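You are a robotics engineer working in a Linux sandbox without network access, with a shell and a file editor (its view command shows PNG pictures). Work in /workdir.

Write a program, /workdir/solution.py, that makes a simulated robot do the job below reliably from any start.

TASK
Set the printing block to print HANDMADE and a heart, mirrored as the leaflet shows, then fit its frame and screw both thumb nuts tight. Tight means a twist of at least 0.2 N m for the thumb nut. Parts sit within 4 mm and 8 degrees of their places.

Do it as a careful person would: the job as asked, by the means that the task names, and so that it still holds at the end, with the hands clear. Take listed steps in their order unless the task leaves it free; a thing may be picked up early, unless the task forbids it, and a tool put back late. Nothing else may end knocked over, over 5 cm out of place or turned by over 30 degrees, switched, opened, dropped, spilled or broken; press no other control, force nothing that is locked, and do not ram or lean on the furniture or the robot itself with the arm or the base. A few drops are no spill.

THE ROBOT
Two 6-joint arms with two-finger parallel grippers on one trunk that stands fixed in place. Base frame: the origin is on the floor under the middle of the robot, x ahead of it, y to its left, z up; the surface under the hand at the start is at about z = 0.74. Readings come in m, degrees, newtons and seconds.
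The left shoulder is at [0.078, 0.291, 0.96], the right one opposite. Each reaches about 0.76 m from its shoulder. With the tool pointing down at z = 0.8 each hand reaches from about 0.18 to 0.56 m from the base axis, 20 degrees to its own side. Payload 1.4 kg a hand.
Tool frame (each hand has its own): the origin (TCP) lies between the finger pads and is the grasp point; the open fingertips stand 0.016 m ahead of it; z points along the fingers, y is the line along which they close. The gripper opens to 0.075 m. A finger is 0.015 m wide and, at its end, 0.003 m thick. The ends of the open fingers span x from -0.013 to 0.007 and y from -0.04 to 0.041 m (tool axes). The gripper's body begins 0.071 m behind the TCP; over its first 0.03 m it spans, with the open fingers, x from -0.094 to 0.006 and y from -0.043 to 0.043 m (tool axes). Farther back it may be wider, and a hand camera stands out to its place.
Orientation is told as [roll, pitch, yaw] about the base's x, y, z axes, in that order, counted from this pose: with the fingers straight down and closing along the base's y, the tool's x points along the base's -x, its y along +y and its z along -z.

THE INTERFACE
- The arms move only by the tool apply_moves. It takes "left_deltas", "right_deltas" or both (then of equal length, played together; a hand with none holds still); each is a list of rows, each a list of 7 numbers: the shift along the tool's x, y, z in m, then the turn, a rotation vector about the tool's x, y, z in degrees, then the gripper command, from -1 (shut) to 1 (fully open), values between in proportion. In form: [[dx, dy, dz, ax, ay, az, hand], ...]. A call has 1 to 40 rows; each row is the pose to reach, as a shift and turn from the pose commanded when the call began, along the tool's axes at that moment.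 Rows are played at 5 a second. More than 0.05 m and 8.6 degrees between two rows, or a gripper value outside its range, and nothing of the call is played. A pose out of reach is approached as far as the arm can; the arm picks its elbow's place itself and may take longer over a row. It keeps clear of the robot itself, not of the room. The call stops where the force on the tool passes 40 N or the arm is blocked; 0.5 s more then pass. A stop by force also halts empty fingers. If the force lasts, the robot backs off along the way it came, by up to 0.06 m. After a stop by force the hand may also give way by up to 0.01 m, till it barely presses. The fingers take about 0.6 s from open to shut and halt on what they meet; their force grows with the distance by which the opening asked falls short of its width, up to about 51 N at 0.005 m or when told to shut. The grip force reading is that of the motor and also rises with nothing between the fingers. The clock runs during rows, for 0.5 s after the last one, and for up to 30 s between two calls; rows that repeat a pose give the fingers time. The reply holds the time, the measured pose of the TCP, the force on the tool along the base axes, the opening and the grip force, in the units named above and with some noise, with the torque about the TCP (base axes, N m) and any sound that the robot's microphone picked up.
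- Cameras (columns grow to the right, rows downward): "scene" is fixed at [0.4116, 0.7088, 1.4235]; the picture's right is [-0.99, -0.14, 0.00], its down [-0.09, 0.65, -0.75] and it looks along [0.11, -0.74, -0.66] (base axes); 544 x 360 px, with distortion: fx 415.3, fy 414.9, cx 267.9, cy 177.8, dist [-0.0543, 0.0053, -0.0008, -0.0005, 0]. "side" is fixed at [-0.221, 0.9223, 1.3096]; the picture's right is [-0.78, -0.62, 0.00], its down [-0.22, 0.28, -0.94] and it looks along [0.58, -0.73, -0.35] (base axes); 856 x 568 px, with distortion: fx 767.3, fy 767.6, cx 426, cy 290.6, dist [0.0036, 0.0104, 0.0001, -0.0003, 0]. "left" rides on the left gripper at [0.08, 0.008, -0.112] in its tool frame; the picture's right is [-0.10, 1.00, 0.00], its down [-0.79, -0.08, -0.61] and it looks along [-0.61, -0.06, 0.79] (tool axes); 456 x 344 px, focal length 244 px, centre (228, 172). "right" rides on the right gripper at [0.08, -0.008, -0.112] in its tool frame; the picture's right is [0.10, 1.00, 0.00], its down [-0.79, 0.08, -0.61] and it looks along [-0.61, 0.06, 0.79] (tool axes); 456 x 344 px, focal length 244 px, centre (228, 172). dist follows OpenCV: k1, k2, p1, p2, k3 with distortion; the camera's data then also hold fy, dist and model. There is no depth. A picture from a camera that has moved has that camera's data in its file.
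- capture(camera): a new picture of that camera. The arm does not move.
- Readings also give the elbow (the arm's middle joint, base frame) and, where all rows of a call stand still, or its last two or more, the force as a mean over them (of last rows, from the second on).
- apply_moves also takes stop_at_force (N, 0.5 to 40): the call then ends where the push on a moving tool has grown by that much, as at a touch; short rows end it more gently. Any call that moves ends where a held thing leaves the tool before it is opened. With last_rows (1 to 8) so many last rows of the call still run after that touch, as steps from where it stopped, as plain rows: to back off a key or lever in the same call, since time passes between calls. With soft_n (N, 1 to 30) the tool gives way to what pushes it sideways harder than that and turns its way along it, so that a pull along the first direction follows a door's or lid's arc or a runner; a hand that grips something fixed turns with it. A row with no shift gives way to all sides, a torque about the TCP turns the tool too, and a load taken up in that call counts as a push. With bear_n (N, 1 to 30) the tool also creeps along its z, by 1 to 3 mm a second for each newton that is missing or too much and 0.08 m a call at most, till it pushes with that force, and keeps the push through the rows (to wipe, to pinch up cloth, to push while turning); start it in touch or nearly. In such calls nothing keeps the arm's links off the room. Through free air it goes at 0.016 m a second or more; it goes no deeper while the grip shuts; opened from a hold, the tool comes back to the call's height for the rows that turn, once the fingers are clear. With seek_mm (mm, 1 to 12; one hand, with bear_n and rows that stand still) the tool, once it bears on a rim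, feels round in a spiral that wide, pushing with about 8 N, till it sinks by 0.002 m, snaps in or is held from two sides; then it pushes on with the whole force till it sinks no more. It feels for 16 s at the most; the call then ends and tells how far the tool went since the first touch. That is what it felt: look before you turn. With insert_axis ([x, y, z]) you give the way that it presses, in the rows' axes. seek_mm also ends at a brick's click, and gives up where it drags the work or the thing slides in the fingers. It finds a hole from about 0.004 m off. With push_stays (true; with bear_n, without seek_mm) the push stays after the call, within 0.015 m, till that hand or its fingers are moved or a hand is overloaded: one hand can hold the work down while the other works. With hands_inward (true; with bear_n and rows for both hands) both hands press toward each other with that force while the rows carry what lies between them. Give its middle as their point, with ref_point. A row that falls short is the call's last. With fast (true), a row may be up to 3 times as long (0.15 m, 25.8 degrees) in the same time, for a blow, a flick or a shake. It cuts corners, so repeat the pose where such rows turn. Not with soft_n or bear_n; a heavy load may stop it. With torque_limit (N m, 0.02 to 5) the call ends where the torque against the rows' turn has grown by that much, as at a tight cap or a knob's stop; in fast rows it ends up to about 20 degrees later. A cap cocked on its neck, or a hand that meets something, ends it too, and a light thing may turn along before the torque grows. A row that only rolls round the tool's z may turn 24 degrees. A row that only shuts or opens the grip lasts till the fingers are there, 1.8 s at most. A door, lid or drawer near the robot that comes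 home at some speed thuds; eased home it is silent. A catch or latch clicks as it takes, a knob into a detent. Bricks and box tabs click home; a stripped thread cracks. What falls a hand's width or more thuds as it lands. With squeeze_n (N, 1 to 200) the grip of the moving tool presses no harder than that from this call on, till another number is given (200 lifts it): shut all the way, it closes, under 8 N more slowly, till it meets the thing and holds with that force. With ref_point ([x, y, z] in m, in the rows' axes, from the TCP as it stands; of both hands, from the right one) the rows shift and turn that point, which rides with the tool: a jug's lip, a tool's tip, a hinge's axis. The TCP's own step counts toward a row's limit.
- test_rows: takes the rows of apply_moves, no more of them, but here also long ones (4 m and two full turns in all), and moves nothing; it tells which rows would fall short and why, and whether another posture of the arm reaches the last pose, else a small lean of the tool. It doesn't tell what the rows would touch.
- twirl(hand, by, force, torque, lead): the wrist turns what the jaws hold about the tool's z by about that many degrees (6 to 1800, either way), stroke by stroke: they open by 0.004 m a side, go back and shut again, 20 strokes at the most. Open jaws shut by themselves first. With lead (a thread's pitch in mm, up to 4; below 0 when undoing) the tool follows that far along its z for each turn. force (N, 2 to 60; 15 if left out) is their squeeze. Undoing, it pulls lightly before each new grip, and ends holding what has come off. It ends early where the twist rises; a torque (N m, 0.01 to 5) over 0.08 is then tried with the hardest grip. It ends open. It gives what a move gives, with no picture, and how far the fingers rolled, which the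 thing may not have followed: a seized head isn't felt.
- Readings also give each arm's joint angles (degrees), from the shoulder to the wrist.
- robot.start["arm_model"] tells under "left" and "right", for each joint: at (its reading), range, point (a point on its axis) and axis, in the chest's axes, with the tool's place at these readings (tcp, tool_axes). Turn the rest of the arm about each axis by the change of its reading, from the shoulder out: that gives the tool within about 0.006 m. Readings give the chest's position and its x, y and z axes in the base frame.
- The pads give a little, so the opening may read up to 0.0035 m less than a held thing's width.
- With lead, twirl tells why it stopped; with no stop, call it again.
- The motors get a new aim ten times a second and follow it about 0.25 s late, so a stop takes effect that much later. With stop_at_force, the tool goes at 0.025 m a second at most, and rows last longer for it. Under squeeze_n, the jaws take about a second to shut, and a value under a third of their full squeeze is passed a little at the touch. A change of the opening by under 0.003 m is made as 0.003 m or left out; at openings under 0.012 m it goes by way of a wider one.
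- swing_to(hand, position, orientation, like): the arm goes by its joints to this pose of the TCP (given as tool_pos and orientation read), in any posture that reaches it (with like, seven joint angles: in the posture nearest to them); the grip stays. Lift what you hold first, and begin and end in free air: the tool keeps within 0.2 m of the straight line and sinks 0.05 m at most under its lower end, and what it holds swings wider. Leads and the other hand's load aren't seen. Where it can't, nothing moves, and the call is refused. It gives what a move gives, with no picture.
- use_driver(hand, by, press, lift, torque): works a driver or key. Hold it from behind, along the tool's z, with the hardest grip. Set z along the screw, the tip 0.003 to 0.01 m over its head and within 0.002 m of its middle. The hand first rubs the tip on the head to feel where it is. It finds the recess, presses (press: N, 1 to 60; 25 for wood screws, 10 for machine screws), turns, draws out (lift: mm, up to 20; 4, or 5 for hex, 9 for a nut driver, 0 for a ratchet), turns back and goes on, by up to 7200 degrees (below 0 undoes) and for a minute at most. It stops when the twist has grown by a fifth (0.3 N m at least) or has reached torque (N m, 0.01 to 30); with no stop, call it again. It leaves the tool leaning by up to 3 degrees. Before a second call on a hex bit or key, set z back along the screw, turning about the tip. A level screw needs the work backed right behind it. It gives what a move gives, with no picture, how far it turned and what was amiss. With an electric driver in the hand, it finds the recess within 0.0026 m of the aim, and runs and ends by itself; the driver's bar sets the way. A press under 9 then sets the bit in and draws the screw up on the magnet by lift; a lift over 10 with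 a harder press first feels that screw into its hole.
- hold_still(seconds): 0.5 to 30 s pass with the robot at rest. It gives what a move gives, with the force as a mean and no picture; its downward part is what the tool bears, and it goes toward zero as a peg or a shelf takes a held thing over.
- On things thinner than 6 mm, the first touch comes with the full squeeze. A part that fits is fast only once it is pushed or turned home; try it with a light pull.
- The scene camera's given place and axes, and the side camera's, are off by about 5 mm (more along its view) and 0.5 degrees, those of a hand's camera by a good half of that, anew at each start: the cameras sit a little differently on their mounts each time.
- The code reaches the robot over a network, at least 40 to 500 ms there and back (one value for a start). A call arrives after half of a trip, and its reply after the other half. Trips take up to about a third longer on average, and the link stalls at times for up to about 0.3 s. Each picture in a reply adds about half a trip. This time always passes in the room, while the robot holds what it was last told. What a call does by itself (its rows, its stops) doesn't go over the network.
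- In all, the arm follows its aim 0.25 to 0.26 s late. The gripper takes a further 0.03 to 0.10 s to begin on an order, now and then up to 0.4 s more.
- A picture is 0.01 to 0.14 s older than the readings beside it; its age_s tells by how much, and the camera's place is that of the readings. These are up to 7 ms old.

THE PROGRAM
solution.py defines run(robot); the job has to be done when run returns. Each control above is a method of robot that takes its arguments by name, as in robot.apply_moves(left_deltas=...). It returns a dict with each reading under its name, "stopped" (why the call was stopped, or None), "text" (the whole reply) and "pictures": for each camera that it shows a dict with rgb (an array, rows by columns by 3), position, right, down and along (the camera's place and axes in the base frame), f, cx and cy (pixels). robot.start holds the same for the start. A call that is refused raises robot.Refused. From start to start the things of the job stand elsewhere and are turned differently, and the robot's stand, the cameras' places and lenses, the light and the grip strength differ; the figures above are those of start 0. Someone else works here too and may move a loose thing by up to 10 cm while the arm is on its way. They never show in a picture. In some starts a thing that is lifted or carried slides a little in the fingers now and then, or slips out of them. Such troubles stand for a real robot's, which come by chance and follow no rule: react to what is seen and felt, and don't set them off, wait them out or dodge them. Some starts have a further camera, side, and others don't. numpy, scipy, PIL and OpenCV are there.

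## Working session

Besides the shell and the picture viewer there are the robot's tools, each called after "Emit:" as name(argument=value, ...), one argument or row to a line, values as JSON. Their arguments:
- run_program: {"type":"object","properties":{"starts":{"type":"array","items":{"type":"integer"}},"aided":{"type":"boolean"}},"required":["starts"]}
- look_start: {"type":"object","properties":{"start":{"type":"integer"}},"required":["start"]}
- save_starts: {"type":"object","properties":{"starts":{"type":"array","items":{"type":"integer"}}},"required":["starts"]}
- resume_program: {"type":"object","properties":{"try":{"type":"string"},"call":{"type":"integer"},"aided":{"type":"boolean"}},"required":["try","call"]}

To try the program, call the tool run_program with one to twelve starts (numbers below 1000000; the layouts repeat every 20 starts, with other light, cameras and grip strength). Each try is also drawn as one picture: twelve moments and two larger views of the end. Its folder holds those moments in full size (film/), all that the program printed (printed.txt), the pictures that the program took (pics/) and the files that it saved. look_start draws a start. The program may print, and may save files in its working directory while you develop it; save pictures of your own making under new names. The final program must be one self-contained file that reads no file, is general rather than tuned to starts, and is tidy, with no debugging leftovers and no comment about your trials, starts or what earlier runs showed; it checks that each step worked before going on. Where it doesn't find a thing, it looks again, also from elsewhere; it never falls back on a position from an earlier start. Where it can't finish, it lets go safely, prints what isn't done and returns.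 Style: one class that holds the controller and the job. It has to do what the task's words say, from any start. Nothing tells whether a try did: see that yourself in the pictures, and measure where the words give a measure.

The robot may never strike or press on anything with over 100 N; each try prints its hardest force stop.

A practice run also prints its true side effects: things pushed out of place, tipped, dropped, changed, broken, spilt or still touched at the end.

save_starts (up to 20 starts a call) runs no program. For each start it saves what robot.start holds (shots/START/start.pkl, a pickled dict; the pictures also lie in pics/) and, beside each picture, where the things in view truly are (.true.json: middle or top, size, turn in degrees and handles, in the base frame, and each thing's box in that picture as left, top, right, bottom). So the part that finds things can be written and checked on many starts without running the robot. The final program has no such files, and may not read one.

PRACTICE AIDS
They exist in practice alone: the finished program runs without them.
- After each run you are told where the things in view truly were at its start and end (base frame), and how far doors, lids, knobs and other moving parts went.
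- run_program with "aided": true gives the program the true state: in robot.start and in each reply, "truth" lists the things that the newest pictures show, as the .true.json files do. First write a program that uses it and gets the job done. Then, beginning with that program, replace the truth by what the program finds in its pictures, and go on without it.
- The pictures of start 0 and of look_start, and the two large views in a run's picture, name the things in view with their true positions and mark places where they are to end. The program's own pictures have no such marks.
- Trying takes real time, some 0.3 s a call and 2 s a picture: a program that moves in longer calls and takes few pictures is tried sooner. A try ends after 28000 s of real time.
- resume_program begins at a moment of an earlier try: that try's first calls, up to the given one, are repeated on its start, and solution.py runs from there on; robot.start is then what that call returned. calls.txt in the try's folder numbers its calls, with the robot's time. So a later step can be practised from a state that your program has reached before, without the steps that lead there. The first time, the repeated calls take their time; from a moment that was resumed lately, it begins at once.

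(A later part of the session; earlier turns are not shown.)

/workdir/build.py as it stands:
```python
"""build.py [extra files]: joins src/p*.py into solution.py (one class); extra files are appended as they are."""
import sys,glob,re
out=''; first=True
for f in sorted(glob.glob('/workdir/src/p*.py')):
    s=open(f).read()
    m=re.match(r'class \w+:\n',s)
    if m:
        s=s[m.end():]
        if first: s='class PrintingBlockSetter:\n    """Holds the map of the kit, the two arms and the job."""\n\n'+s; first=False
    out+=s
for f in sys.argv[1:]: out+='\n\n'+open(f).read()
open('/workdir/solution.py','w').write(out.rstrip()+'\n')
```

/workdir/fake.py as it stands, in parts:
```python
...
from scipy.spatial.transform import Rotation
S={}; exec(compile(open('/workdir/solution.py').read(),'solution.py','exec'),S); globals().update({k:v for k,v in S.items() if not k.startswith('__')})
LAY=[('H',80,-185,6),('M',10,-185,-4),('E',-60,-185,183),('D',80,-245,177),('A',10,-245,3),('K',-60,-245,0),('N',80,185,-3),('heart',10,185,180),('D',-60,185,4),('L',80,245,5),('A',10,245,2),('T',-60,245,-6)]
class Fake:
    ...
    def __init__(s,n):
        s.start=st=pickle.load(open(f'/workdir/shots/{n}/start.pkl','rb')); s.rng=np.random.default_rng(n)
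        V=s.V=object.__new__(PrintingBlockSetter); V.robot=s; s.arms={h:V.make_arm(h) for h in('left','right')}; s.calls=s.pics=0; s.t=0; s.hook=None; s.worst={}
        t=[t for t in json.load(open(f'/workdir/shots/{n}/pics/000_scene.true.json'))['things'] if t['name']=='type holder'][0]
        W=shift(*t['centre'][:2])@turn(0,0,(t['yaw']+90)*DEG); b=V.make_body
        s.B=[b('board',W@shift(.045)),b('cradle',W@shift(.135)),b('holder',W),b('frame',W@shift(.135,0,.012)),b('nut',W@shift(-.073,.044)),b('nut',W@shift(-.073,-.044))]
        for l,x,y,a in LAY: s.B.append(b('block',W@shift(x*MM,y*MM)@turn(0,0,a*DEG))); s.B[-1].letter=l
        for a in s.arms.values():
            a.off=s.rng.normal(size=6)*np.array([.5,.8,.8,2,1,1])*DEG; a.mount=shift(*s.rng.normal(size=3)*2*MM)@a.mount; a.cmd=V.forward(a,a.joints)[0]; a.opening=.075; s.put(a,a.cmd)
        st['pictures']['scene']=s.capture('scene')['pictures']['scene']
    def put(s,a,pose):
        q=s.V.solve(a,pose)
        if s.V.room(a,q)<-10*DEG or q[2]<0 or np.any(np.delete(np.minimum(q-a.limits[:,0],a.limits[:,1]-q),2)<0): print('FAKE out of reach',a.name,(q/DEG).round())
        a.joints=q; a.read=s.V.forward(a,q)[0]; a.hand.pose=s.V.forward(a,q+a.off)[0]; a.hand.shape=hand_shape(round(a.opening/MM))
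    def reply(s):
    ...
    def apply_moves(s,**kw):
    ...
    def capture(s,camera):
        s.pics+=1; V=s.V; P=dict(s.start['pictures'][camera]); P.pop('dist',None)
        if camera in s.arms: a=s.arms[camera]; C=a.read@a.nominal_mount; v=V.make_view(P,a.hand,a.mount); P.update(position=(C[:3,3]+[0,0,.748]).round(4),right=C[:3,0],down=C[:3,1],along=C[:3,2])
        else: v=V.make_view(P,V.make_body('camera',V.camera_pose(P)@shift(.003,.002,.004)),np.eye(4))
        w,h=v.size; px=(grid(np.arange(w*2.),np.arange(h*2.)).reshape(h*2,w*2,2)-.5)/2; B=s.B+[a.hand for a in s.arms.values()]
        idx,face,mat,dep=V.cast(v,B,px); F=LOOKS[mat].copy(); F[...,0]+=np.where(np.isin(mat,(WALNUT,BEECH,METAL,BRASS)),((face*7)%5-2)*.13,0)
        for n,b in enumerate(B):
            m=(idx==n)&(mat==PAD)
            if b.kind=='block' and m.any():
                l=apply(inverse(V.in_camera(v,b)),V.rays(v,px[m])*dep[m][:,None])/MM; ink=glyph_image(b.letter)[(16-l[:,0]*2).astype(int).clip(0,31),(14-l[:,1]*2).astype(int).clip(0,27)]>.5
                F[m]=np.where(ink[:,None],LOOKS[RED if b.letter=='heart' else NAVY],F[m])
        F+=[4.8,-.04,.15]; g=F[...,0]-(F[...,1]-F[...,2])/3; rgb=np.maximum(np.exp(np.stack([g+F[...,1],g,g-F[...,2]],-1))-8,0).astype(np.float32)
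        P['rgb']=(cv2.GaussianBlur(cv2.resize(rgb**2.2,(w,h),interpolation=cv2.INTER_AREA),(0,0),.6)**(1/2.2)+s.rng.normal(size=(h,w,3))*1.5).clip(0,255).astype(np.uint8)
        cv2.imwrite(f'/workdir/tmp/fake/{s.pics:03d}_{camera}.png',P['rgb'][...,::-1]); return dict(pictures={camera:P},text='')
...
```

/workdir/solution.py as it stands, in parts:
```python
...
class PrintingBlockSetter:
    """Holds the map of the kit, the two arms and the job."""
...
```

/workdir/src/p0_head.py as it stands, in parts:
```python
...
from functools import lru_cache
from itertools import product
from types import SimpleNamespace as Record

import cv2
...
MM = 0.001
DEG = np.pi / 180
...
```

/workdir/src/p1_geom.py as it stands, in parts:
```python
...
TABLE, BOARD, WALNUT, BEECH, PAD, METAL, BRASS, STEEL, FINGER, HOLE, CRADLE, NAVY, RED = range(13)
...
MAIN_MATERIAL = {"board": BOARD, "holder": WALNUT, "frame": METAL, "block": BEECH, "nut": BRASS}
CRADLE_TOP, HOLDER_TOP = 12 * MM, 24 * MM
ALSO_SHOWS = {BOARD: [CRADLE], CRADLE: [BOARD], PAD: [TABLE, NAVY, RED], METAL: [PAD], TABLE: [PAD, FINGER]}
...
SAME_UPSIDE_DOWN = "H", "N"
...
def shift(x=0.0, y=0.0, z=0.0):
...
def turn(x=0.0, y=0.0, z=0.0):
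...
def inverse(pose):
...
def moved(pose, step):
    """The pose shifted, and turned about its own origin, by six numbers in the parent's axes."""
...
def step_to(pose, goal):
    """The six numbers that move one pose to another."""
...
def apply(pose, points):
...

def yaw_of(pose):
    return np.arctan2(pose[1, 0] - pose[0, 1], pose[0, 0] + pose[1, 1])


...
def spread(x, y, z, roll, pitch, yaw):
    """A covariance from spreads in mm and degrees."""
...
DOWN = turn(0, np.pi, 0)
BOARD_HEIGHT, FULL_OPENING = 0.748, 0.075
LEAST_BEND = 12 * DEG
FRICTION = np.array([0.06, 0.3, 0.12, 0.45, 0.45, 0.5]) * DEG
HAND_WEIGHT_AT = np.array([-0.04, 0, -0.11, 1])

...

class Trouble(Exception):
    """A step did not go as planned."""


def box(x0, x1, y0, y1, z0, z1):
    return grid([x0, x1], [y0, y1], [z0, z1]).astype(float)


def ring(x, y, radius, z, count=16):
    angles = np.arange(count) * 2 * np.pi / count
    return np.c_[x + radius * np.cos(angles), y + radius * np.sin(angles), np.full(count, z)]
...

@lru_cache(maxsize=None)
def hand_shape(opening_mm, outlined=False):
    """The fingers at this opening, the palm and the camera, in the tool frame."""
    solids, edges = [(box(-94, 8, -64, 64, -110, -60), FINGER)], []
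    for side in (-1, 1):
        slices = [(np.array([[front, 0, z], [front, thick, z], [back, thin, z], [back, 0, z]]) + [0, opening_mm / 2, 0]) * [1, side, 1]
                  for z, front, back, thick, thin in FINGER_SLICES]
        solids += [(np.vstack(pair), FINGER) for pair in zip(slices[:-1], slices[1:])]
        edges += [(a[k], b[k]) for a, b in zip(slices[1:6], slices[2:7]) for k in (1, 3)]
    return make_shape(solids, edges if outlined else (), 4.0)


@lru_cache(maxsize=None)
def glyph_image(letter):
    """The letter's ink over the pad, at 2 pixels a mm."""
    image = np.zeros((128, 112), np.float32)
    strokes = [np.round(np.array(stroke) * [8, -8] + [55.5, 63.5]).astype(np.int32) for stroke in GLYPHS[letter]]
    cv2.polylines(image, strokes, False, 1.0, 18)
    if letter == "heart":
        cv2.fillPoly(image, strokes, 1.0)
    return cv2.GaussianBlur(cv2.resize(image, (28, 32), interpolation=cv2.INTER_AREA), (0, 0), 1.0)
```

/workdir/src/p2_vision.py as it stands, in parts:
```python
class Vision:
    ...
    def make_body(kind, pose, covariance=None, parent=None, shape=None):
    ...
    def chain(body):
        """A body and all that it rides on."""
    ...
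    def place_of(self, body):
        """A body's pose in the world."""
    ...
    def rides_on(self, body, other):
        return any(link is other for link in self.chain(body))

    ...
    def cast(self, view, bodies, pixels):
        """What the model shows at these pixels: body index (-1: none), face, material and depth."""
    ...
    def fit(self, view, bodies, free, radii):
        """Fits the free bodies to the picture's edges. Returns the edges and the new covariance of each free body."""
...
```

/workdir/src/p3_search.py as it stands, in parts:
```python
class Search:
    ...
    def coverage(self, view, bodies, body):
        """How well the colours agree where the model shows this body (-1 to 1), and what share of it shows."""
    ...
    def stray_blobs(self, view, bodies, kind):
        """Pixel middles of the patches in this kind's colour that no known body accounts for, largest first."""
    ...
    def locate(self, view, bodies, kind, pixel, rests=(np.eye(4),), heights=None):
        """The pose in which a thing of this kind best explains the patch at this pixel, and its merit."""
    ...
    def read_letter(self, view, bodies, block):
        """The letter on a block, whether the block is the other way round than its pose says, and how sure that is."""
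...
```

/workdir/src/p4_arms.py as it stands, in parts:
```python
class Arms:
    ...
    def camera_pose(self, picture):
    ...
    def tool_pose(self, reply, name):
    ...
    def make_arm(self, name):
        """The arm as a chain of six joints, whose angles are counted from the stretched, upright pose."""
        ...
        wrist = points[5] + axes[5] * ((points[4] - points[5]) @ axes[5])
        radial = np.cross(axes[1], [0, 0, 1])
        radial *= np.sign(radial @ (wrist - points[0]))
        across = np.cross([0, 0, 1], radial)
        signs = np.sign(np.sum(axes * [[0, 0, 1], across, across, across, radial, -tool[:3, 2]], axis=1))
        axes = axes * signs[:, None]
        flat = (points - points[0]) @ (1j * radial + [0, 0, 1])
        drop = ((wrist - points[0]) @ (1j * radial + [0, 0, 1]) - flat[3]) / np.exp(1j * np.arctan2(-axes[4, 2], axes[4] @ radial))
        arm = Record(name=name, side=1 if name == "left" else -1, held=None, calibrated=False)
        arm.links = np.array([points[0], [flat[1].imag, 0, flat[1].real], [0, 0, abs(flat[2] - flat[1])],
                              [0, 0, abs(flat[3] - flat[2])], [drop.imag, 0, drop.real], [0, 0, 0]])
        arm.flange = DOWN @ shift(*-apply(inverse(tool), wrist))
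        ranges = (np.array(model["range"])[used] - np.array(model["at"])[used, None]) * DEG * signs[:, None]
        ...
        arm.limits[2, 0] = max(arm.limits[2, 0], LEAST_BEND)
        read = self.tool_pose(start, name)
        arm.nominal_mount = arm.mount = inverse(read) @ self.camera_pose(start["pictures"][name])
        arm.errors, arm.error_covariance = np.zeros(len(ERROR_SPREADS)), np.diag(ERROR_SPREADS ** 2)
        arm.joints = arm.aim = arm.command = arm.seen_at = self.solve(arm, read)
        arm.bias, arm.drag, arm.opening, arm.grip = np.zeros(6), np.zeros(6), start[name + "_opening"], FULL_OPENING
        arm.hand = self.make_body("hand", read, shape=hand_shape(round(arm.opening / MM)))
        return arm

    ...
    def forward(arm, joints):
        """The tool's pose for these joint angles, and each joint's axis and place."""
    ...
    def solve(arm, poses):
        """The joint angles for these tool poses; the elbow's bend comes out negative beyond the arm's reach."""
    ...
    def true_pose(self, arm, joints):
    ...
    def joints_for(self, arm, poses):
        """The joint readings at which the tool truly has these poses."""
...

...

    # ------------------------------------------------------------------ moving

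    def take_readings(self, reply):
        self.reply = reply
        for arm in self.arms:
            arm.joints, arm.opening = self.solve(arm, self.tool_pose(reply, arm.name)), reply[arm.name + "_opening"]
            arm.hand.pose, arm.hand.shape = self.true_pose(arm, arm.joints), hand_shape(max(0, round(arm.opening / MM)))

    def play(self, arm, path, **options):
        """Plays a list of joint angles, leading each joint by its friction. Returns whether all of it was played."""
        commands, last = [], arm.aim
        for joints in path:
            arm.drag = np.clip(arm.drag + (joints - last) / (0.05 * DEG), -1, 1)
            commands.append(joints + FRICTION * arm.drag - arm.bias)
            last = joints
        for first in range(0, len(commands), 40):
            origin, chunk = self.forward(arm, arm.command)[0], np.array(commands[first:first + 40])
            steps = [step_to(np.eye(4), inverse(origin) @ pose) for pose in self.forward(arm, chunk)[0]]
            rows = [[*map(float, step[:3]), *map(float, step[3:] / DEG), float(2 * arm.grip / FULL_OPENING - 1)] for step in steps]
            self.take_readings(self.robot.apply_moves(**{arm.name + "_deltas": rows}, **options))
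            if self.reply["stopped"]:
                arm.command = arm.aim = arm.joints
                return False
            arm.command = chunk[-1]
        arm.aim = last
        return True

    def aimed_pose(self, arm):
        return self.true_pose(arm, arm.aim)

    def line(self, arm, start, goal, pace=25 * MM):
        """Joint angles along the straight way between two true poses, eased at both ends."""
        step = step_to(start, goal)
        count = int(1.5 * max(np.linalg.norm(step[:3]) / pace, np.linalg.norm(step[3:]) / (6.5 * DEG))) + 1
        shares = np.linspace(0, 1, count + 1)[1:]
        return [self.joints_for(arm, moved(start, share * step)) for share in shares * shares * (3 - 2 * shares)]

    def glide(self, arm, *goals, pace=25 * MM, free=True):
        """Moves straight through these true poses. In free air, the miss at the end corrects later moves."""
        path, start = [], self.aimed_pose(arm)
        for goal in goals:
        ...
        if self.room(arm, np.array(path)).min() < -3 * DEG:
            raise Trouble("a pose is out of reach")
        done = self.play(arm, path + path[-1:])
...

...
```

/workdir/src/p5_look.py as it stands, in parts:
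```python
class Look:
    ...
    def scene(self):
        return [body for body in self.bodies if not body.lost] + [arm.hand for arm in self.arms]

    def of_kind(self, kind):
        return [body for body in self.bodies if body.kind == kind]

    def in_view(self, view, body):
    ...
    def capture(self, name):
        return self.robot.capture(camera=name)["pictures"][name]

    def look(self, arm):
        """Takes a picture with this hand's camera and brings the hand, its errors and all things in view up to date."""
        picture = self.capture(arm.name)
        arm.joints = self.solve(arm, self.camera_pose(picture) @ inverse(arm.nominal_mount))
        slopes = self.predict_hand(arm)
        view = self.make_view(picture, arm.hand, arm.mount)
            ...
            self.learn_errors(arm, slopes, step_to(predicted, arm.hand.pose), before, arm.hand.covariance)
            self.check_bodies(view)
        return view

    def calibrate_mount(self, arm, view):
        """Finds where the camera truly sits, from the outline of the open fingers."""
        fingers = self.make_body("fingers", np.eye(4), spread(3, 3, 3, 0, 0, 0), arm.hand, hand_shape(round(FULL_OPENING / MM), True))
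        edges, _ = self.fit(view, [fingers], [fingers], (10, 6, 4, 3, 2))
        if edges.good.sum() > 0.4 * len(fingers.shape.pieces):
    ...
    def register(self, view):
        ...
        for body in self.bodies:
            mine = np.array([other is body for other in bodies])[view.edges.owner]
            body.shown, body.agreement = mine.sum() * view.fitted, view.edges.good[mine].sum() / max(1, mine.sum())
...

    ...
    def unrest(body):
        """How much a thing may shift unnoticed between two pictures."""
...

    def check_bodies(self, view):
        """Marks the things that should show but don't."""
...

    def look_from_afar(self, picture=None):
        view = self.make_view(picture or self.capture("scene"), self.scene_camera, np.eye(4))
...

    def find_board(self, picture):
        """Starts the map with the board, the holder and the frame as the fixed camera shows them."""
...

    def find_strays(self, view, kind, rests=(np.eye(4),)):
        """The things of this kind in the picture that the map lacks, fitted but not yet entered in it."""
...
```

```bash
cd /workdir && cp -r src src_v1 && python3 - <<'E'
import re
def sub(f,a,b,n=1):
    s=open(f).read(); assert a in s,(f,a); open(f,'w').write(s.replace(a,b) if n==0 else s.replace(a,b,n))
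sub('src/p0_head.py','from types import SimpleNamespace as Record\n','')
sub('src/p1_geom.py','''class Trouble(Exception):
    """A step did not go as planned."""
''','''class Trouble(Exception):
    """A step did not go as planned."""


class Record:
    """A bundle of named values."""

    def __init__(self, **values):
        self.__dict__.update(values)
''')
sub('src/p1_geom.py','FRICTION = np.array([0.06, 0.3, 0.12, 0.45, 0.45, 0.5]) * DEG\n','FRICTION = np.array([0.06, 0.32, 0.12, 0.45, 0.55, 0.5]) * DEG\nBACKLASH = np.array([0.125, 0.065, 0, 0, 0.025, 0.03]) * DEG\n')
sub('src/p1_geom.py','CRADLE_TOP, HOLDER_TOP = 12 * MM, 24 * MM','CRADLE_TOP, SLOT_FLOOR, HOLDER_TOP = 12 * MM, 12 * MM, 24 * MM')
sub('src/p1_geom.py','''def yaw_of(pose):''','''def raised(pose, height):
    return shift(0, 0, height) @ pose


def tilt_of(pose):
    return np.arccos(np.clip(pose[..., 2, 2], -1, 1))


def eased(count):
    """So many shares of a way, up to 1, that begin and end gently."""
    shares = np.linspace(0, 1, count + 1)[1:]
    return shares * shares * (3 - 2 * shares)


def yaw_of(pose):''')
sub('src/p1_geom.py','''    solids, edges = [(box(-94, 8, -64, 64, -110, -60), FINGER)], []''','''    solids, edges = [(box(-94, 8, -64, 64, -110, -60), FINGER), (box(83, 105, -18, 18, -135, -112), FINGER)], []''')
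open('src/p1_geom.py','a').write('''
@lru_cache(maxsize=None)
def skin(shape):
    """Points all over a shape, for telling how near it comes to others."""
    points = []
    for part in shape.parts:
        for start, end in combinations(part.corners, 2):
            points.append(np.linspace(start, end, int(np.linalg.norm(end - start) / (6 * MM)) + 2))
    points = np.vstack([shape.corners] + points)
    return points[np.unique((points / (3 * MM)).round(), axis=0, return_index=True)[1]]


def hand_pose(point, heading, lean, tilt=0.0, tool_point=(0, 0, 0)):
    """The tool's pose with its tool_point at this point (mm). Its heading, its lean about the line
    along which the fingers close, and its tilt about the y axis are in degrees."""
    return (shift(*np.multiply(point, MM)) @ turn(0, -tilt * DEG, 0) @ turn(0, 0, heading * DEG) @ DOWN
            @ turn(0, lean * DEG, 0) @ shift(*np.multiply(tool_point, -MM)))


def make_grips():
    """For each kind of part the ways to hold it. Those with a fitting cost serve to put it in its place."""
    grips = {"block": [], "frame": [], "nut": []}

    def add(kind, pose, width, cost, fitting):
        grips[kind].append(Record(pose=pose, width=width * MM, cost=cost, fitting=fitting))

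    for heading, lean, back in product((0, 90, 180, -90), range(-130, 111, 15), (0, 6)):
        fits = heading % 180 and -40 <= lean <= -10 and not back
        add("block", hand_pose((0, 0, 27.5), heading, lean, 0, (-1.5, 0, 5 + back)), 18 if heading % 180 else 15.6,
            back / 20, 0.3 * (heading > 0) if fits else np.inf)
    for heading, lean, tilt, depth in product((90, -90), (-40, -25, -10, 5, 20), range(-14, 15, 2), (-0.8, 3.5)):
        low = abs(22 * np.sin(abs(tilt) * DEG) - 2.8) + depth
        point = np.array([0, 0, 2.8]) + low * np.array([np.sin(tilt * DEG), 0, -np.cos(tilt * DEG)])
        if depth > 0 or not tilt:
            add("frame", hand_pose(point, heading, lean, tilt, FINGERTIP), 44, abs(tilt) / 20 + 0.3 * (depth < 0), 0.0)
    for heading, lean in product(range(0, 360, 30), range(-135, 136, 15)):
        add("nut", hand_pose((0, 0, 6), heading, lean, 0, (0, 0, 11.5)), 24.5, 0.0, 0.0 if lean == 0 else np.inf)
    return grips


FINGERTIP = (2.5, 0, 16)
GRIPS = make_grips()

''')
sub('src/p0_head.py','from itertools import product','from itertools import combinations, product')
sub('src/p2_vision.py','return any(link is other for link in self.chain(body))','return other in self.chain(body)')
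s=open('src/p4_arms.py').read()
s=s[:s.index('    # ------------------------------------------------------------------ moving')]
s=s.replace("arm.bias, arm.drag, arm.opening, arm.grip = np.zeros(6), np.zeros(6), start[name + \"_opening\"], FULL_OPENING","arm.drag, arm.opening, arm.grip = np.zeros(6), start[name + \"_opening\"], FULL_OPENING")
s=s.replace("held=None, calibrated=False)","held=None, calibrated=False, parked=True)")
s=s.replace("""        arm.nominal_mount = arm.mount = inverse(read)""","""        arm.mount = inverse(read)""")
s+='''    # ------------------------------------------------------------------ moving

    def take_readings(self, reply):
        self.reply = reply
        for arm in self.arms:
            arm.joints = self.solve(arm, self.tool_pose(reply, arm.name)) - BACKLASH * arm.drag
            arm.opening = reply[arm.name + "_opening"]
            arm.hand.pose, arm.hand.shape = self.true_pose(arm, arm.joints), hand_shape(max(0, round(arm.opening / MM)))

    def send(self, arm, steps, **options):
        """One call of rows. Raises Trouble if it is cut short or the held part is gone."""
        rows = [[*map(float, step[:3]), *map(float, step[3:] / DEG), float(2 * arm.grip / FULL_OPENING - 1)] for step in steps]
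        self.take_readings(self.robot.apply_moves(**{arm.name + "_deltas": rows}, **options))
        if self.reply["stopped"]:
            arm.command = arm.aim = arm.joints
        if arm.held and arm.opening < arm.held.width - 5 * MM:
            self.lose(self.detach(arm))
            raise Trouble(f"the {arm.name} hand lost its part")
        if self.reply["stopped"]:
            raise Trouble(f"the {arm.name} arm stopped: {self.reply['stopped']}")

    def play(self, arm, path, free=True):
        """Plays a list of joint angles, leading each joint by its friction and backlash.
        In free air, the miss at the end corrects later moves."""
        path = list(path) + [path[-1]]
        for first in range(0, len(path), 40):
            origin, commands = self.forward(arm, arm.command)[0], []
            for joints in path[first:first + 40]:
                arm.drag = np.clip(arm.drag + (joints - arm.aim) / (0.05 * DEG), -1, 1)
                arm.aim, arm.command = joints, joints + (FRICTION + BACKLASH) * arm.drag
                commands.append(arm.command)
            self.send(arm, [step_to(np.eye(4), inverse(origin) @ pose) for pose in self.forward(arm, np.array(commands))[0]])
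        if free:
            arm.command = arm.command + 0.5 * (arm.joints - arm.aim)

    def glide(self, arm, *goals, pace=20 * MM, free=True):
        """Moves straight through these true poses."""
        path, start = [], self.true_pose(arm, arm.aim)
        for goal in goals:
            step = step_to(start, goal)
            count = int(1.5 * max(np.linalg.norm(step[:3]) / pace, np.linalg.norm(step[3:]) / (250 * DEG * pace))) + 1
            path += [self.joints_for(arm, moved(start, share * step)) for share in eased(count)]
            start = goal
        if self.room(arm, np.array(path)).min() < -4 * DEG:
            raise Trouble("a pose is out of reach")
        self.play(arm, path, free)

    def settle(self, arm, goal, tolerance=1.3 * MM):
        """Glides to a pose in free air, and again while the readings say that it was missed."""
        for _ in range(4):
            self.glide(arm, goal, pace=12 * MM)
            if np.linalg.norm(step_to(arm.hand.pose, goal)[:3]) < tolerance:
                return

    def rise(self, arm, height):
        """Lifts the hand straight up, or by the shoulder where that is out of reach."""
        goal = raised(self.true_pose(arm, arm.aim), height)
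        if self.room(arm, self.joints_for(arm, goal)) > 0:
            return self.glide(arm, goal, pace=12 * MM)
        return self.play(arm, [arm.aim - [0, share * height / 0.5, 0, 0, 0, 0] for share in eased(int(height / (8 * MM)) + 2)])

    def set_opening(self, arm, opening, squeeze=200):
        arm.grip = min(opening, FULL_OPENING)
        self.send(arm, np.zeros((2, 6)), squeeze_n=squeeze)

'''
open('src/p4_arms.py','w').write(s)
E
cat > src/p6_plan.py <<'E'
class Plan:
    # ------------------------------------------------------------------ planning

    def gaps(self, poses, points, ignored=None):
        """How near these points come, in each of these poses, to the board and to the things that lie about."""
        world = points @ poses[:, :3, :3].swapaxes(1, 2) + poses[:, None, :3, 3]
        gaps = world[..., 2].min(1)
        rows = np.nonzero(world[..., 2] < 0.09)[0]
        world = world[world[..., 2] < 0.09]
        for body in self.scene():
            if body is not ignored and body is not self.board and all(link.kind != "hand" for link in self.chain(body)):
                local = apply(inverse(self.place_of(body)), world)
                near = np.linalg.norm(local - body.shape.middle, axis=1) < body.shape.radius + 0.03
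                for part in body.shape.parts if near.any() else ():
                    np.minimum.at(gaps, rows[near], (local[near] @ part.planes[:, :3].T + part.planes[:, 3]).max(1))
        return gaps

    def route(self, arm, goal, height):
        """Joint angles from here to there, with the shoulder holding the tool at this height or more on the way."""
        path = np.vstack([[arm.aim] * 5, np.linspace(arm.aim, goal, 30), [goal] * 5])
        first, last = self.true_pose(arm, path)[[0, -1], 2, 3]
        wanted = np.interp(np.arange(40), [0, 5, 34, 39], [first, max(first, height), max(last, height), last])
        for _ in range(3):
            tool = self.true_pose(arm, path)[:, :3, 3]
            path[:, 1] += (tool[:, 2] - wanted) / np.linalg.norm(tool[:, :2] - arm.links[0, :2], axis=1)
        return path

    def travel(self, arm, pose):
        """Goes to a pose in free air, over whatever is in the way, once the other arm is parked."""
        for other in self.arms:
            if other is not arm and not pose is arm.park:
                self.park(other)
        self.cross(arm, pose)

    def cross(self, arm, pose):
        goal = self.joints_for(arm, pose)
        if self.room(arm, goal) < -3 * DEG:
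            raise Trouble("a pose is out of reach")
        points = skin(hand_shape(round(max(arm.grip, arm.opening) / MM)))
        if arm.held:
            points = np.vstack([points, apply(arm.held.pose, skin(arm.held.shape))])
        for height in np.arange(40, 170, 12) * MM:
            path = self.route(arm, goal, height)
            poses = self.true_pose(arm, path)
            gaps = self.gaps(poses, points)
            if gaps[5:35].min() > 12 * MM:
                break
        steps = np.array([step_to(*pair) for pair in zip(poses, poses[1:])])
        rows = np.r_[0, np.cumsum(np.maximum(np.linalg.norm(steps[:, :3], axis=1) / (28 * MM), np.linalg.norm(steps[:, 3:], axis=1) / (6 * DEG)) + 1e-6)]
        times = eased(int(1.5 * rows[-1]) + 1) * rows[-1]
        arm.parked = False
        self.play(arm, np.column_stack([np.interp(times, rows, angles) for angles in path.T]))

    def park(self, arm):
        if not arm.parked:
            self.cross(arm, arm.park)
            arm.parked = True

    def strain(self, arm, poses, lift=0.04):
        """What it costs this arm to work at these tool poses and above them; infinite out of reach."""
        room = np.minimum(*(self.room(arm, self.joints_for(arm, raised(poses, height))) for height in (0, lift)))
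        return np.where(room > 0, 0.6 * np.exp(-room / (8 * DEG)), np.inf)

    def spots(self, body):
        """Free places on the board where a part can be set down and gripped anew."""
        places = [self.board.pose @ shift(x * MM, y * MM) for x, y in product((-128, -100, 21), range(-160, 161, 20))]
        yaws = (0, 180) if body.kind == "frame" else (0, 90, 180, 270)
        poses = np.array([place @ turn(0, 0, yaw * DEG) for place in places for yaw in yaws])
        room = self.gaps(raised(poses, 0.05), skin(body.shape) * [1, 1, 0] - [0, 0, 0.04], body)
        return list(poses[room > 9.9 * MM])

    def plan(self, body, goals, headroom=0.0):
        """The first move of the cheapest way to bring a part to one of these poses:
        the arm, the grip, and the spot at which to set it down, or None if that move ends at the goal."""
        grips = GRIPS[body.kind]
        for spots in ([], self.spots(body)):
            states = np.array([self.place_of(body)] + spots + [raised(goal, headroom) for goal in goals])
            final = np.arange(len(states)) > len(spots)
            tools = states[:, None] @ np.array([grip.pose for grip in grips])
            slant = np.arccos(np.clip(-tools[..., 2, :3] @ WEDGE, -1, 1))
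            usable = (slant < 70 * DEG) & ~(final[:, None] & np.isinf([grip.fitting for grip in grips]))
            costs = np.full((len(states), 2, len(grips)), np.inf)
            for number, arm in enumerate(self.arms):
                costs[:, number][usable] = self.strain(arm, tools[usable])
            costs += (0.5 * slant ** 2 + [grip.cost / 2 for grip in grips] + np.where(final[:, None], [grip.fitting for grip in grips], 0))[:, None]
            costs += np.linalg.norm(states[:, :3, 3] - states[0, :3, 3], axis=1)[:, None, None] * ~final[:, None, None]
            costs, checked = costs.reshape(len(states), -1), set()
            while moves := self.cheapest_moves(costs, final, 3 if spots else 1):
                fresh = {(state, action) for start, action, end in moves for state in (start, end)} - checked
                if not fresh:
                    _, action, end = moves[0]
                    return self.arms[action // len(grips)], grips[action % len(grips)], None if final[end] else states[end]
                for state, action in fresh:
                    grip = grips[action % len(grips)]
                    points = skin(hand_shape(round((grip.width + 2 * FINGER_ROOM) / MM)))
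                    gap = self.gaps(tools[state, action % len(grips)][None], points, body)[0]
                    tips = apply(inverse(tools[state, action % len(grips)]), np.zeros(3))
                    costs[state, action] += np.inf if gap < 0.3 * MM else 0.4 * np.exp(-gap / (2 * MM))
                checked |= fresh
        raise Trouble(f"the {body.kind} can't be gripped where it lies")

    @staticmethod
    def cheapest_moves(costs, final, most):
        """The cheapest chain of moves from state 0 to a final one, given what each action costs in each state."""
        values = [np.where(final, 0.0, np.inf)]
        for _ in range(most):
            values.append(np.where(final, 0.0, (1.5 + costs + (costs + values[-1][:, None]).min(0)).min(1)))
        moves, state = [], 0
        while np.isfinite(values.pop()[state]) and not final[state]:
            onward = costs + values[-1][:, None]
            action = np.argmin(costs[state] + onward.min(0))
            moves.append((state, action, np.argmin(onward[:, action])))
            state = moves[-1][2]
        return moves

E
python3 - <<'E'
def sub(f,a,b):
    s=open(f).read(); assert a in s,(f,a); open(f,'w').write(s.replace(a,b,1))
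import os; os.chdir('/workdir')
sub('src/p6_plan.py',"                    tips = apply(inverse(tools[state, action % len(grips)]), np.zeros(3))\n","")
sub('src/p6_plan.py',"if other is not arm and not pose is arm.park:","if other is not arm:")
sub('src/p1_geom.py',"FINGERTIP = (2.5, 0, 16)\n","FINGERTIP, WEDGE = (2.5, 0, 16), np.array([0.37, 0, 0.93])\nFINGER_ROOM, HOVER = 7 * MM, 35 * MM\n")
sub('src/p4_arms.py',"        arm.hand = self.make_body(","        arm.park = hand_pose((280, 400 * arm.side, 160), 0, 0)\n        arm.hand = self.make_body(")
sub('src/p4_arms.py',"calibrated=False, parked=True)","calibrated=False, parked=False)")
E
```

```text
(no output)
```

```bash
cd /workdir && python3 - <<'E'
def sub(f,a,b):
    s=open(f).read(); assert a in s,(f,a); open(f,'w').write(s.replace(a,b,1))
sub('src/p6_plan.py','def gaps(self, poses, points, ignored=None):','def gaps(self, poses, points, ignored=None, floor=0.0):')
sub('src/p6_plan.py','gaps = world[..., 2].min(1)','gaps = world[..., 2].min(1) - floor')
sub('src/p6_plan.py','''        room = self.gaps(raised(poses, 0.05), skin(body.shape) * [1, 1, 0] - [0, 0, 0.04], body)
        return list(poses[room > 9.9 * MM])''','''        return list(poses[self.gaps(poses, skin(body.shape), body, -1.0) > 12 * MM])''')
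sub('src/p1_geom.py','GRIPS = make_grips()\n','''GRIPS = make_grips()
SQUEEZE = {"block": 20, "frame": 45, "nut": 20}
UPRIGHT = (np.eye(4),)
RESTS = {"block": UPRIGHT + (turn(90 * DEG, 0, 0), turn(0, 98 * DEG, 0)), "nut": UPRIGHT + (turn(90 * DEG, 0, 0),),
         "frame": UPRIGHT, "holder": UPRIGHT}

# The type from the robot's right to its left, tops away from the robot, and the places in the holder.
TYPE = "H", "A", "N", "D", "M", "A", "D", "E", "heart"
PLACES = [shift(0, (k - 4) * 16 * MM, SLOT_FLOOR) for k in range(len(TYPE))]
''')
s=open('src/p5_look.py').read()
s=s.replace('''        return [body for body in self.bodies if not body.lost] + [arm.hand for arm in self.arms]

    def of_kind(self, kind):
        return [body for body in self.bodies if body.kind == kind]
''','''        return [body for body in self.bodies if not any(link.lost for link in self.chain(body))] + [arm.hand for arm in self.arms]

    def of_kind(self, kind, lost=False):
        return [body for body in self.bodies if body.kind == kind and body.lost == lost]
''')
s=s.replace('def look(self, arm):','def look(self, arm, search=False):')
s=s.replace('''        arm.joints = self.solve(arm, self.camera_pose(picture) @ inverse(arm.nominal_mount))
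''','')
s=s.replace('''            self.check_bodies(view)
        return view
''','''            self.check_bodies(view)
            for kind in RESTS:
                if self.of_kind(kind, lost=True) or search and kind in ("block", "nut"):
                    self.add_strays(view, kind)
            self.read_letters(view)
        return view
''')
s=s.replace("mine = np.array([other is body for other in bodies])","mine = np.array([other is body for other in bodies])")
a=s.index('    def check_bodies'); b=s.index('    def look_from_afar')
s=s[:a]+'''    def fit_alone(self, view, body, covariance, radii):
        """Fits one body while the camera and all others stay."""
        body.covariance = covariance
        edges, (body.covariance,) = self.fit(view, [body] + [b for b in self.scene() if b is not body], [body], radii)
        mine = edges.owner == 0
        body.shown, body.agreement = mine.sum(), edges.good[mine].sum() / max(1, mine.sum())

    def check_bodies(self, view):
        """Follows the things that have shifted a little, and marks those that should show but don't."""
        for body in self.scene():
            if body.kind in RESTS and body.shown >= 4 and body.agreement < 0.6:
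                before = dict(vars(body))
                self.fit_alone(view, body, body.covariance + 400 * self.unrest(body), (12, 8, 5, 3, 2))
                if body.agreement < max(0.55, before["agreement"] + 0.15) or body.shown < 0.6 * before["shown"]:
                    vars(body).update(before)
                if body.agreement < 0.5:
                    merit, share = self.coverage(view, self.scene(), body)
                    if merit < 0 and share > 0.3 and not any(arm.held is body for arm in self.arms):
                        self.lose(body)

    def lose(self, body):
        """Keeps a thing in the map only as a hint of where to search."""
        body.lost = True

'''+s[b:]
a=s.index('    def find_strays')
s=s[:a]+'''    def add_strays(self, view, kind):
        """Enters the things of this kind that the picture shows and the map lacks."""
        for pixel in self.stray_blobs(view, self.scene(), kind)[:12]:
            lost = self.of_kind(kind, lost=True)
            if self.cast(view, self.of_kind(kind), pixel[None])[0][0] >= 0 or not lost and kind in ("holder", "frame"):
                continue
            pose, merit = self.locate(view, self.scene(), kind, pixel, RESTS[kind] if lost else UPRIGHT)
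            if merit < 0.25:
                continue
            body = self.make_body(kind, pose)
            self.fit_alone(view, body, spread(3, 3, 0, 0, 0, 10 * (kind != "nut")), (4, 3, 2))
            merit, share = self.coverage(view, self.scene(), body)
            if merit > 0.3 and share > (0.8 if kind in ("block", "nut") else 0.4) and body.agreement > 0.4:
                body.covariance = body.covariance + 25 * self.unrest(body)
                if lost:
                    old = min(lost, key=lambda other: np.linalg.norm(self.place_of(other)[:3, 3] - body.pose[:3, 3]))
                    vars(old).update(vars(body), letter=old.letter)
                else:
                    self.bodies.append(body)

    def read_letters(self, view):
        for block in self.of_kind("block"):
            if block.shown and block.agreement > 0.4 and block.parent is None:
                letter, upside_down, sureness = self.read_letter(view, self.scene(), block)
                if sureness > max(0.08, block.sureness):
                    block.letter, block.sureness = letter, sureness
                    if upside_down or letter in SAME_UPSIDE_DOWN and block.pose[0, 0] < -0.1:
                        block.pose = block.pose @ turn(0, 0, np.pi)

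'''
open('src/p5_look.py','w').write(s)
E
cat > src/p7_hand.py <<'E'
class Handling:
    # ------------------------------------------------------------------ taking and setting down

    def reparent(self, body, parent, covariance):
        body.pose, body.parent, body.covariance = inverse(self.place_of(parent)) @ self.place_of(body), parent, covariance

    def detach(self, arm):
        body, arm.held = arm.held, None
        self.reparent(body, None, spread(2, 2, 2, 3, 3, 3))
        return body

    def release(self, arm, rest, parent=None):
        """Opens the fingers round a part that then lies in this pose on its parent, and draws the hand up."""
        body = self.detach(arm)
        body.pose, body.parent, body.covariance = rest, parent, spread(1.5, 1.5, 0, 0, 0, 3 * (body.kind != "nut"))
        self.set_opening(arm, body.width + 2 * FINGER_ROOM)
        self.rise(arm, HOVER)

    def sight(self, arm, body, search=False):
        """Looks, and makes sure that the picture shows this thing where the map has it."""
        for _ in range(2):
            view = self.look(arm, search)
            if view.fitted and not body.lost and body.shown >= 4 and body.agreement >= 0.4:
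                return
        raise Trouble(f"the {body.kind} is not seen where it should be")

    def pick(self, arm, body, grip):
        arm.grip, planned = min(grip.width + 2 * FINGER_ROOM, FULL_OPENING), self.place_of(body)
        self.travel(arm, raised(planned @ grip.pose, HOVER))
        self.sight(arm, body, search=True)
        change = step_to(planned, self.place_of(body))
        if np.linalg.norm(change[:3]) > 10 * MM or np.linalg.norm(change[3:]) > 15 * DEG:
            raise Trouble(f"the {body.kind} lies otherwise than planned")
        self.settle(arm, raised(self.place_of(body) @ grip.pose, 6 * MM), 2 * MM)
        self.sight(arm, body)
        self.settle(arm, self.place_of(body) @ grip.pose)
        self.set_opening(arm, 0, SQUEEZE[body.kind])
        if not -4.5 * MM < arm.opening - grip.width < 2 * MM:
            raise Trouble(f"the fingers did not close on the {body.kind}")
        body.width, body.covariance = arm.opening, body.covariance + spread(1, 1, 0.2, 0.5, 0.5, 2 * (body.kind != "nut"))
        self.sight(arm, body)
        arm.held = body
        self.reparent(body, arm.hand, spread(0.3, 0.2, 0.3, 0.4, 0.6, 0.4))
        self.rise(arm, HOVER)

    def put_down(self, arm, spot):
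        body = arm.held
        self.travel(arm, raised(spot, 20 * MM) @ inverse(body.pose))
        self.sight(arm, body, search=True)
        if self.gaps(spot[None], skin(body.shape), body, -1.0)[0] < 3 * MM:
            raise Trouble("something is in the way")
        self.glide(arm, raised(spot, -0.7 * MM) @ inverse(body.pose), pace=8 * MM, free=False)
        self.release(arm, spot)

    def fetch(self, body, goals, headroom=0.0):
        """Takes up a part. Returns the arm if it can carry it to a goal; else sets it down for a better grip."""
        arm, grip, spot = self.plan(body, goals, headroom)
        self.pick(arm, body, grip)
        if spot is None:
            return arm
        return self.put_down(arm, spot)

E
cat > src/p8_job.py <<'E'
class Job:
    # ------------------------------------------------------------------ the job

    def survey(self):
        """Looks over the whole board, each half with the hand on that side."""
        for arm in self.arms:
            arm.grip = FULL_OPENING
            for x, y, z, lean in (-60, 120, 130, 0), (0, 215, 110, 0), (70, 215, 90, -20):
                self.travel(arm, self.board.pose @ hand_pose((x - 45, y * arm.side, z), 0, lean))
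                self.look(arm, search=True)

    def inspect(self, point, distance):
        """Looks at a point from about this far above it, with the arm and posture that suit best."""
        poses = np.array([shift(*point) @ hand_pose((0, 0, 0), heading, lean, 0, (0, 0, distance / MM))
                          for heading, lean in product(range(-90, 91, 30), (10, -5, -20, -35))])
        costs = np.array([self.strain(arm, poses, 0.01) + tilt_of(poses @ DOWN) + 0.1 * (1 + poses[:, 0, 0]) + 0.3 * arm.parked
                          for arm in self.arms])
        number, choice = np.unravel_index(np.argmin(costs), costs.shape)
        if np.isfinite(costs[number, choice]):
            arm = self.arms[number]
            arm.grip = FULL_OPENING
            self.travel(arm, poses[choice])
            self.look(arm, search=True)

    def seek(self, find, name):
        """Looks from one place after another until find() gives something."""
        for body in list(self.bodies):
            if not find() and (body.lost or body.kind == "block" and not body.sureness):
                self.inspect(self.place_of(body)[:3, 3] * [1, 1, 0], 0.13 if body.lost else 0.085)
        if not find():
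            self.survey()
        if not find():
            raise Trouble(f"the {name} is not found")
        return find()

    def block_in(self, number):
        """The block that sits rightly in this place, if any."""
        for block in self.of_kind("block"):
            off = step_to(self.holder.pose @ PLACES[number], self.place_of(block))
            if block.letter == TYPE[number] and np.linalg.norm(off[:3]) < 3.3 * MM and np.linalg.norm(off[3:]) < 6 * DEG:
                return block
        return None

    def loose_block(self, letter):
        seated = [self.block_in(number) for number in range(len(TYPE))]
        blocks = [block for block in self.of_kind("block") if block.letter == letter and block.sureness and block not in seated]
        return max(blocks, key=lambda block: (block.parent is self.holder, block.pose[1, 3]), default=None)

    def set_block(self, number):
        block = self.seek(lambda: self.loose_block(TYPE[number]), TYPE[number])
        arm = self.fetch(block, [self.holder.pose @ PLACES[number]])
        if arm:
            self.insert(arm, number)

    def insert(self, arm, number):
        """Dips one edge of the foot into the slot, slides it to the wall, and lowers the block along that wall."""
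        block, along = arm.held, {0: 0.7, len(TYPE) - 1: -1.2}.get(number, -0.3)

        def tool(x, y, z, pitch=0.0):
            """The tool's pose with the block this far from the slot's mouth (mm), its far edge dipped by pitch (degrees)."""
            mouth = raised(PLACES[number], HOLDER_TOP - SLOT_FLOOR)
            return self.holder.pose @ mouth @ shift(x * MM, (y + along) * MM, z * MM) @ turn(0, pitch * DEG, 0) @ inverse(block.pose)

        self.travel(arm, tool(-2, 4, 36, 7))
        self.sight(arm, block)
        self.sight_holder(arm)
        self.settle(arm, tool(-2, 4, 7, 7), 2 * MM)
        self.sight(arm, block)
        self.glide(arm, tool(-2, 0, 4, 7), tool(-2, 0, -1.8, 7), tool(2.5, 0, -2.8, 7), tool(1, 0, -7, 2), pace=3 * MM, free=False)
        if step_to(tool(1, 0, -7, 2), arm.hand.pose)[2] > 2.5 * MM:
            raise Trouble("the block did not enter the slot")
        self.glide(arm, tool(0, 0, -12.7), pace=4 * MM, free=False)
        along_slot = (inverse(self.holder.pose) @ self.place_of(block))[1, 3]
        self.release(arm, shift(0, along_slot, SLOT_FLOOR), self.holder)
        self.sight(arm, block)

    def sight_holder(self, arm):
        if self.holder.lost or self.holder.agreement < 0.5:
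            raise Trouble("the holder is not seen where it should be")

    def recover(self):
        """Gets each hand free and clear after a step has gone wrong."""
        for arm in self.arms:
            if arm.held:
                self.rise(arm, HOVER)
                spots = [spot for spot in self.spots(arm.held) if np.isfinite(self.strain(arm, (spot @ inverse(arm.held.pose))[None])[0])]
                self.put_down(arm, min(spots, key=lambda spot: np.linalg.norm(step_to(self.place_of(arm.held), spot) * [1, 1, 1, 0.1, 0.1, 0.1])))
            elif not arm.parked:
                self.set_opening(arm, max(arm.opening + 2 * FINGER_ROOM, 30 * MM))
                self.rise(arm, HOVER)

    def next_step(self):
        for number in range(len(TYPE)):
            if not self.block_in(number):
                return f"set the {TYPE[number]} in place {number + 1}", lambda: self.set_block(number)
        return None

    def run(self):
        self.find_board(self.robot.start["pictures"]["scene"])
        self.survey()
        for _ in range(self.LIMIT):
            step = self.next_step()
            if not step:
                break
            try:
                step[1]()
            except Trouble as trouble:
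                print(f"Could not {step[0]} at this attempt: {trouble}.")
                self.recover()
        for arm in self.arms:
            self.park(arm)

    LIMIT = 24

    def __init__(self, robot):
        self.robot, self.bodies = robot, []
        self.arms = [self.make_arm(name) for name in ("left", "right")]


def run(robot):
    PrintingBlockSetter(robot).run()
E
cat > xd.py <<'E'
# ---- dev wrapper: logs
import pickle, time, traceback, sys
SC=np.array([1e3,1e3,1e3,1/DEG,1/DEG,1/DEG])
class X(PrintingBlockSetter):
    def __init__(s,robot):
        s.f=open('trace.txt','w'); s.lf=open('log.pkl','wb'); s.n=0; s.npic=0; s.truth=None; super().__init__(robot)
    def say(s,*a): print(s.n,*a,file=s.f,flush=True)
    def take_readings(s,r):
        s.n+=1; super().take_readings(r)
    def send(s,arm,steps,**o):
        try: super().send(arm,steps,**o)
        finally: s.say('  move',arm.name[0],len(steps),'t%.0f'%s.reply['clock'],'miss',(step_to(s.true_pose(arm,arm.aim),arm.hand.pose)*SC).round(1),'open %.1f'%(arm.opening*1e3),'F',np.round(s.reply[arm.name+'_contact_force']),s.reply['stopped'] or '',[l for l in s.reply['text'].split('\n') if 'sound' in l or 'heard' in l] or '')
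    def capture(s,name):
        r=s.robot.capture(camera=name); s.n+=1; s.npic+=1; s.pic=r['pictures'][name]; s.truth=r.get('truth'); return s.pic
    def look(s,arm,search=False):
        t=time.process_time(); p=s.true_pose(arm,arm.joints); h=arm.held and arm.held.pose; v=super().look(arm,search)
        s.say('look',s.npic,arm.name[0],v.fitted,len(v.edges.good),v.edges.good.mean().round(2),'inn',(step_to(p,arm.hand.pose)*SC).round(1),'%.1fs'%(time.process_time()-t),
              ('held',arm.held.shown,round(arm.held.agreement,2),(step_to(h,arm.held.pose)*SC).round(1)) if arm.held else '',[(b.kind,b.letter,int(b.shown),round(float(b.agreement),2),b.lost) for b in s.bodies if b.lost or b.shown>3 and b.agreement<.6] or '')
        sh=[(b,b.shape) for b in s.bodies+[a.hand for a in s.arms]]
        for b,_ in sh: b.shape=None
        pickle.dump(dict(n=s.n,arm=arm,pic=s.pic,truth=s.truth,bodies=s.bodies,arms=s.arms,fitted=v.fitted),s.lf); s.lf.flush()
        for b,x in sh: b.shape=x
        return v
    def plan(s,body,goals,*a,**k):
        t=time.process_time(); r=super().plan(body,goals,*a,**k); T=s.place_of(body)@r[1].pose
        s.say('PLAN',body.kind,body.letter,r[0].name,'psi %.0f slant %.0f'%(yaw_of(T@DOWN)/DEG,tilt_of(T@DOWN)/DEG),None if r[2] is None else (step_to(np.eye(4),inverse(s.holder.pose)@r[2])*SC).round(),'%.1fs'%(time.process_time()-t)); return r
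    def next_step(s):
        r=super().next_step(); s.say('STEP',r and r[0]); return r
    def recover(s):
        s.say('TROUBLE',sys.exc_info()[1]); super().recover()
def run(robot):
    np.set_printoptions(precision=2,suppress=True,linewidth=250,legacy='1.25')
    s=X(robot)
    try: s.run()
    finally:
        print('calls',s.n,'pics',s.npic,'cpu %.0f'%time.process_time())
        s.say('END',[(b.kind[0],b.letter,*(step_to(np.eye(4),inverse(s.holder.pose)@s.place_of(b))*SC).round(1)) for b in s.bodies])
E
python3 - <<'E'
s=open('/workdir/fake.py').read()
s=s.replace("a.mount=shift(*s.rng.normal(size=3)*2*MM)@a.mount","a.nominal_mount=a.mount; a.mount=shift(*s.rng.normal(size=3)*2*MM)@a.mount")
s=s.replace("a.hand.pose=s.V.forward(a,q+a.off)[0]","a.hand.pose=s.V.forward(a,q+a.off-BACKLASH*a.drag)[0]").replace("        a.joints=q; a.read=","        a.drag=np.clip(a.drag+(q-a.joints)/(.1*DEG),-1,1); a.joints=q; a.read=")
s=s.replace("        s.pics+=1; V=s.V;","        s.pics+=1; s.calls+=s.pics>1; V=s.V;")
open('/workdir/fake.py','w').write(s)
E
python3 build.py xd.py && time OMP_NUM_THREADS=1 timeout 560 python3 fake.py 3 2>&1 | tail -40; grep -v '  move' tmp/fake/trace.txt | cut -c1-200 | head -60
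```

```text
calls 3 pics 1 cpu 4
Traceback (most recent call last):
  File "/workdir/fake.py", line 86, in <module>
    S['run'](f); print('FAKE end',f.calls,'calls',f.pics,'pics',round(f.t),'s')
    ~~~~~~~~^^^
  File "solution.py", line 1311, in run
    try: s.run()
         ~~~~~^^
  File "solution.py", line 1254, in run
    self.survey()
    ~~~~~~~~~~~^^
  File "solution.py", line 1164, in survey
    self.look(arm, search=True)
    ~~~~~~~~~^^^^^^^^^^^^^^^^^^
  File "solution.py", line 1298, in look
    pickle.dump(dict(n=s.n,arm=arm,pic=s.pic,truth=s.truth,bodies=s.bodies,arms=s.arms,fitted=v.fitted),s.lf); s.lf.flush()
    ~~~~~~~~~~~^^^^^^^^^^^^^^^^^^^^^^^^^^^^^^^^^^^^^^^^^^^^^^^^^^^^^^^^^^^^^^^^^^^^^^^^^^^^^^^^^^^^^^^^^^^^^^
_pickle.PicklingError: Can't pickle <class 'Record'>: attribute lookup Record on builtins failed
3 look 1 l True 275 0.72 inn [11.7  2.5 11.3 -1.5 -2.5  0.8] 2.7s  
3 END [('b', None, 45.1, -0.4, 0.0, 0.0, -0.0, 0.0), ('h', None, 0.0, 0.0, 0.0, 0.0, 0.0, 0.0), ('f', None, 135.0, -0.1, 12.0, -0.0, 0.0, 0.0), ('c', None, 135.7, -0.3, -0.0, 0.0, 0.0, -0.1), ('b', No
real	0m4.458s
user	0m3.977s
sys	0m0.391s
```

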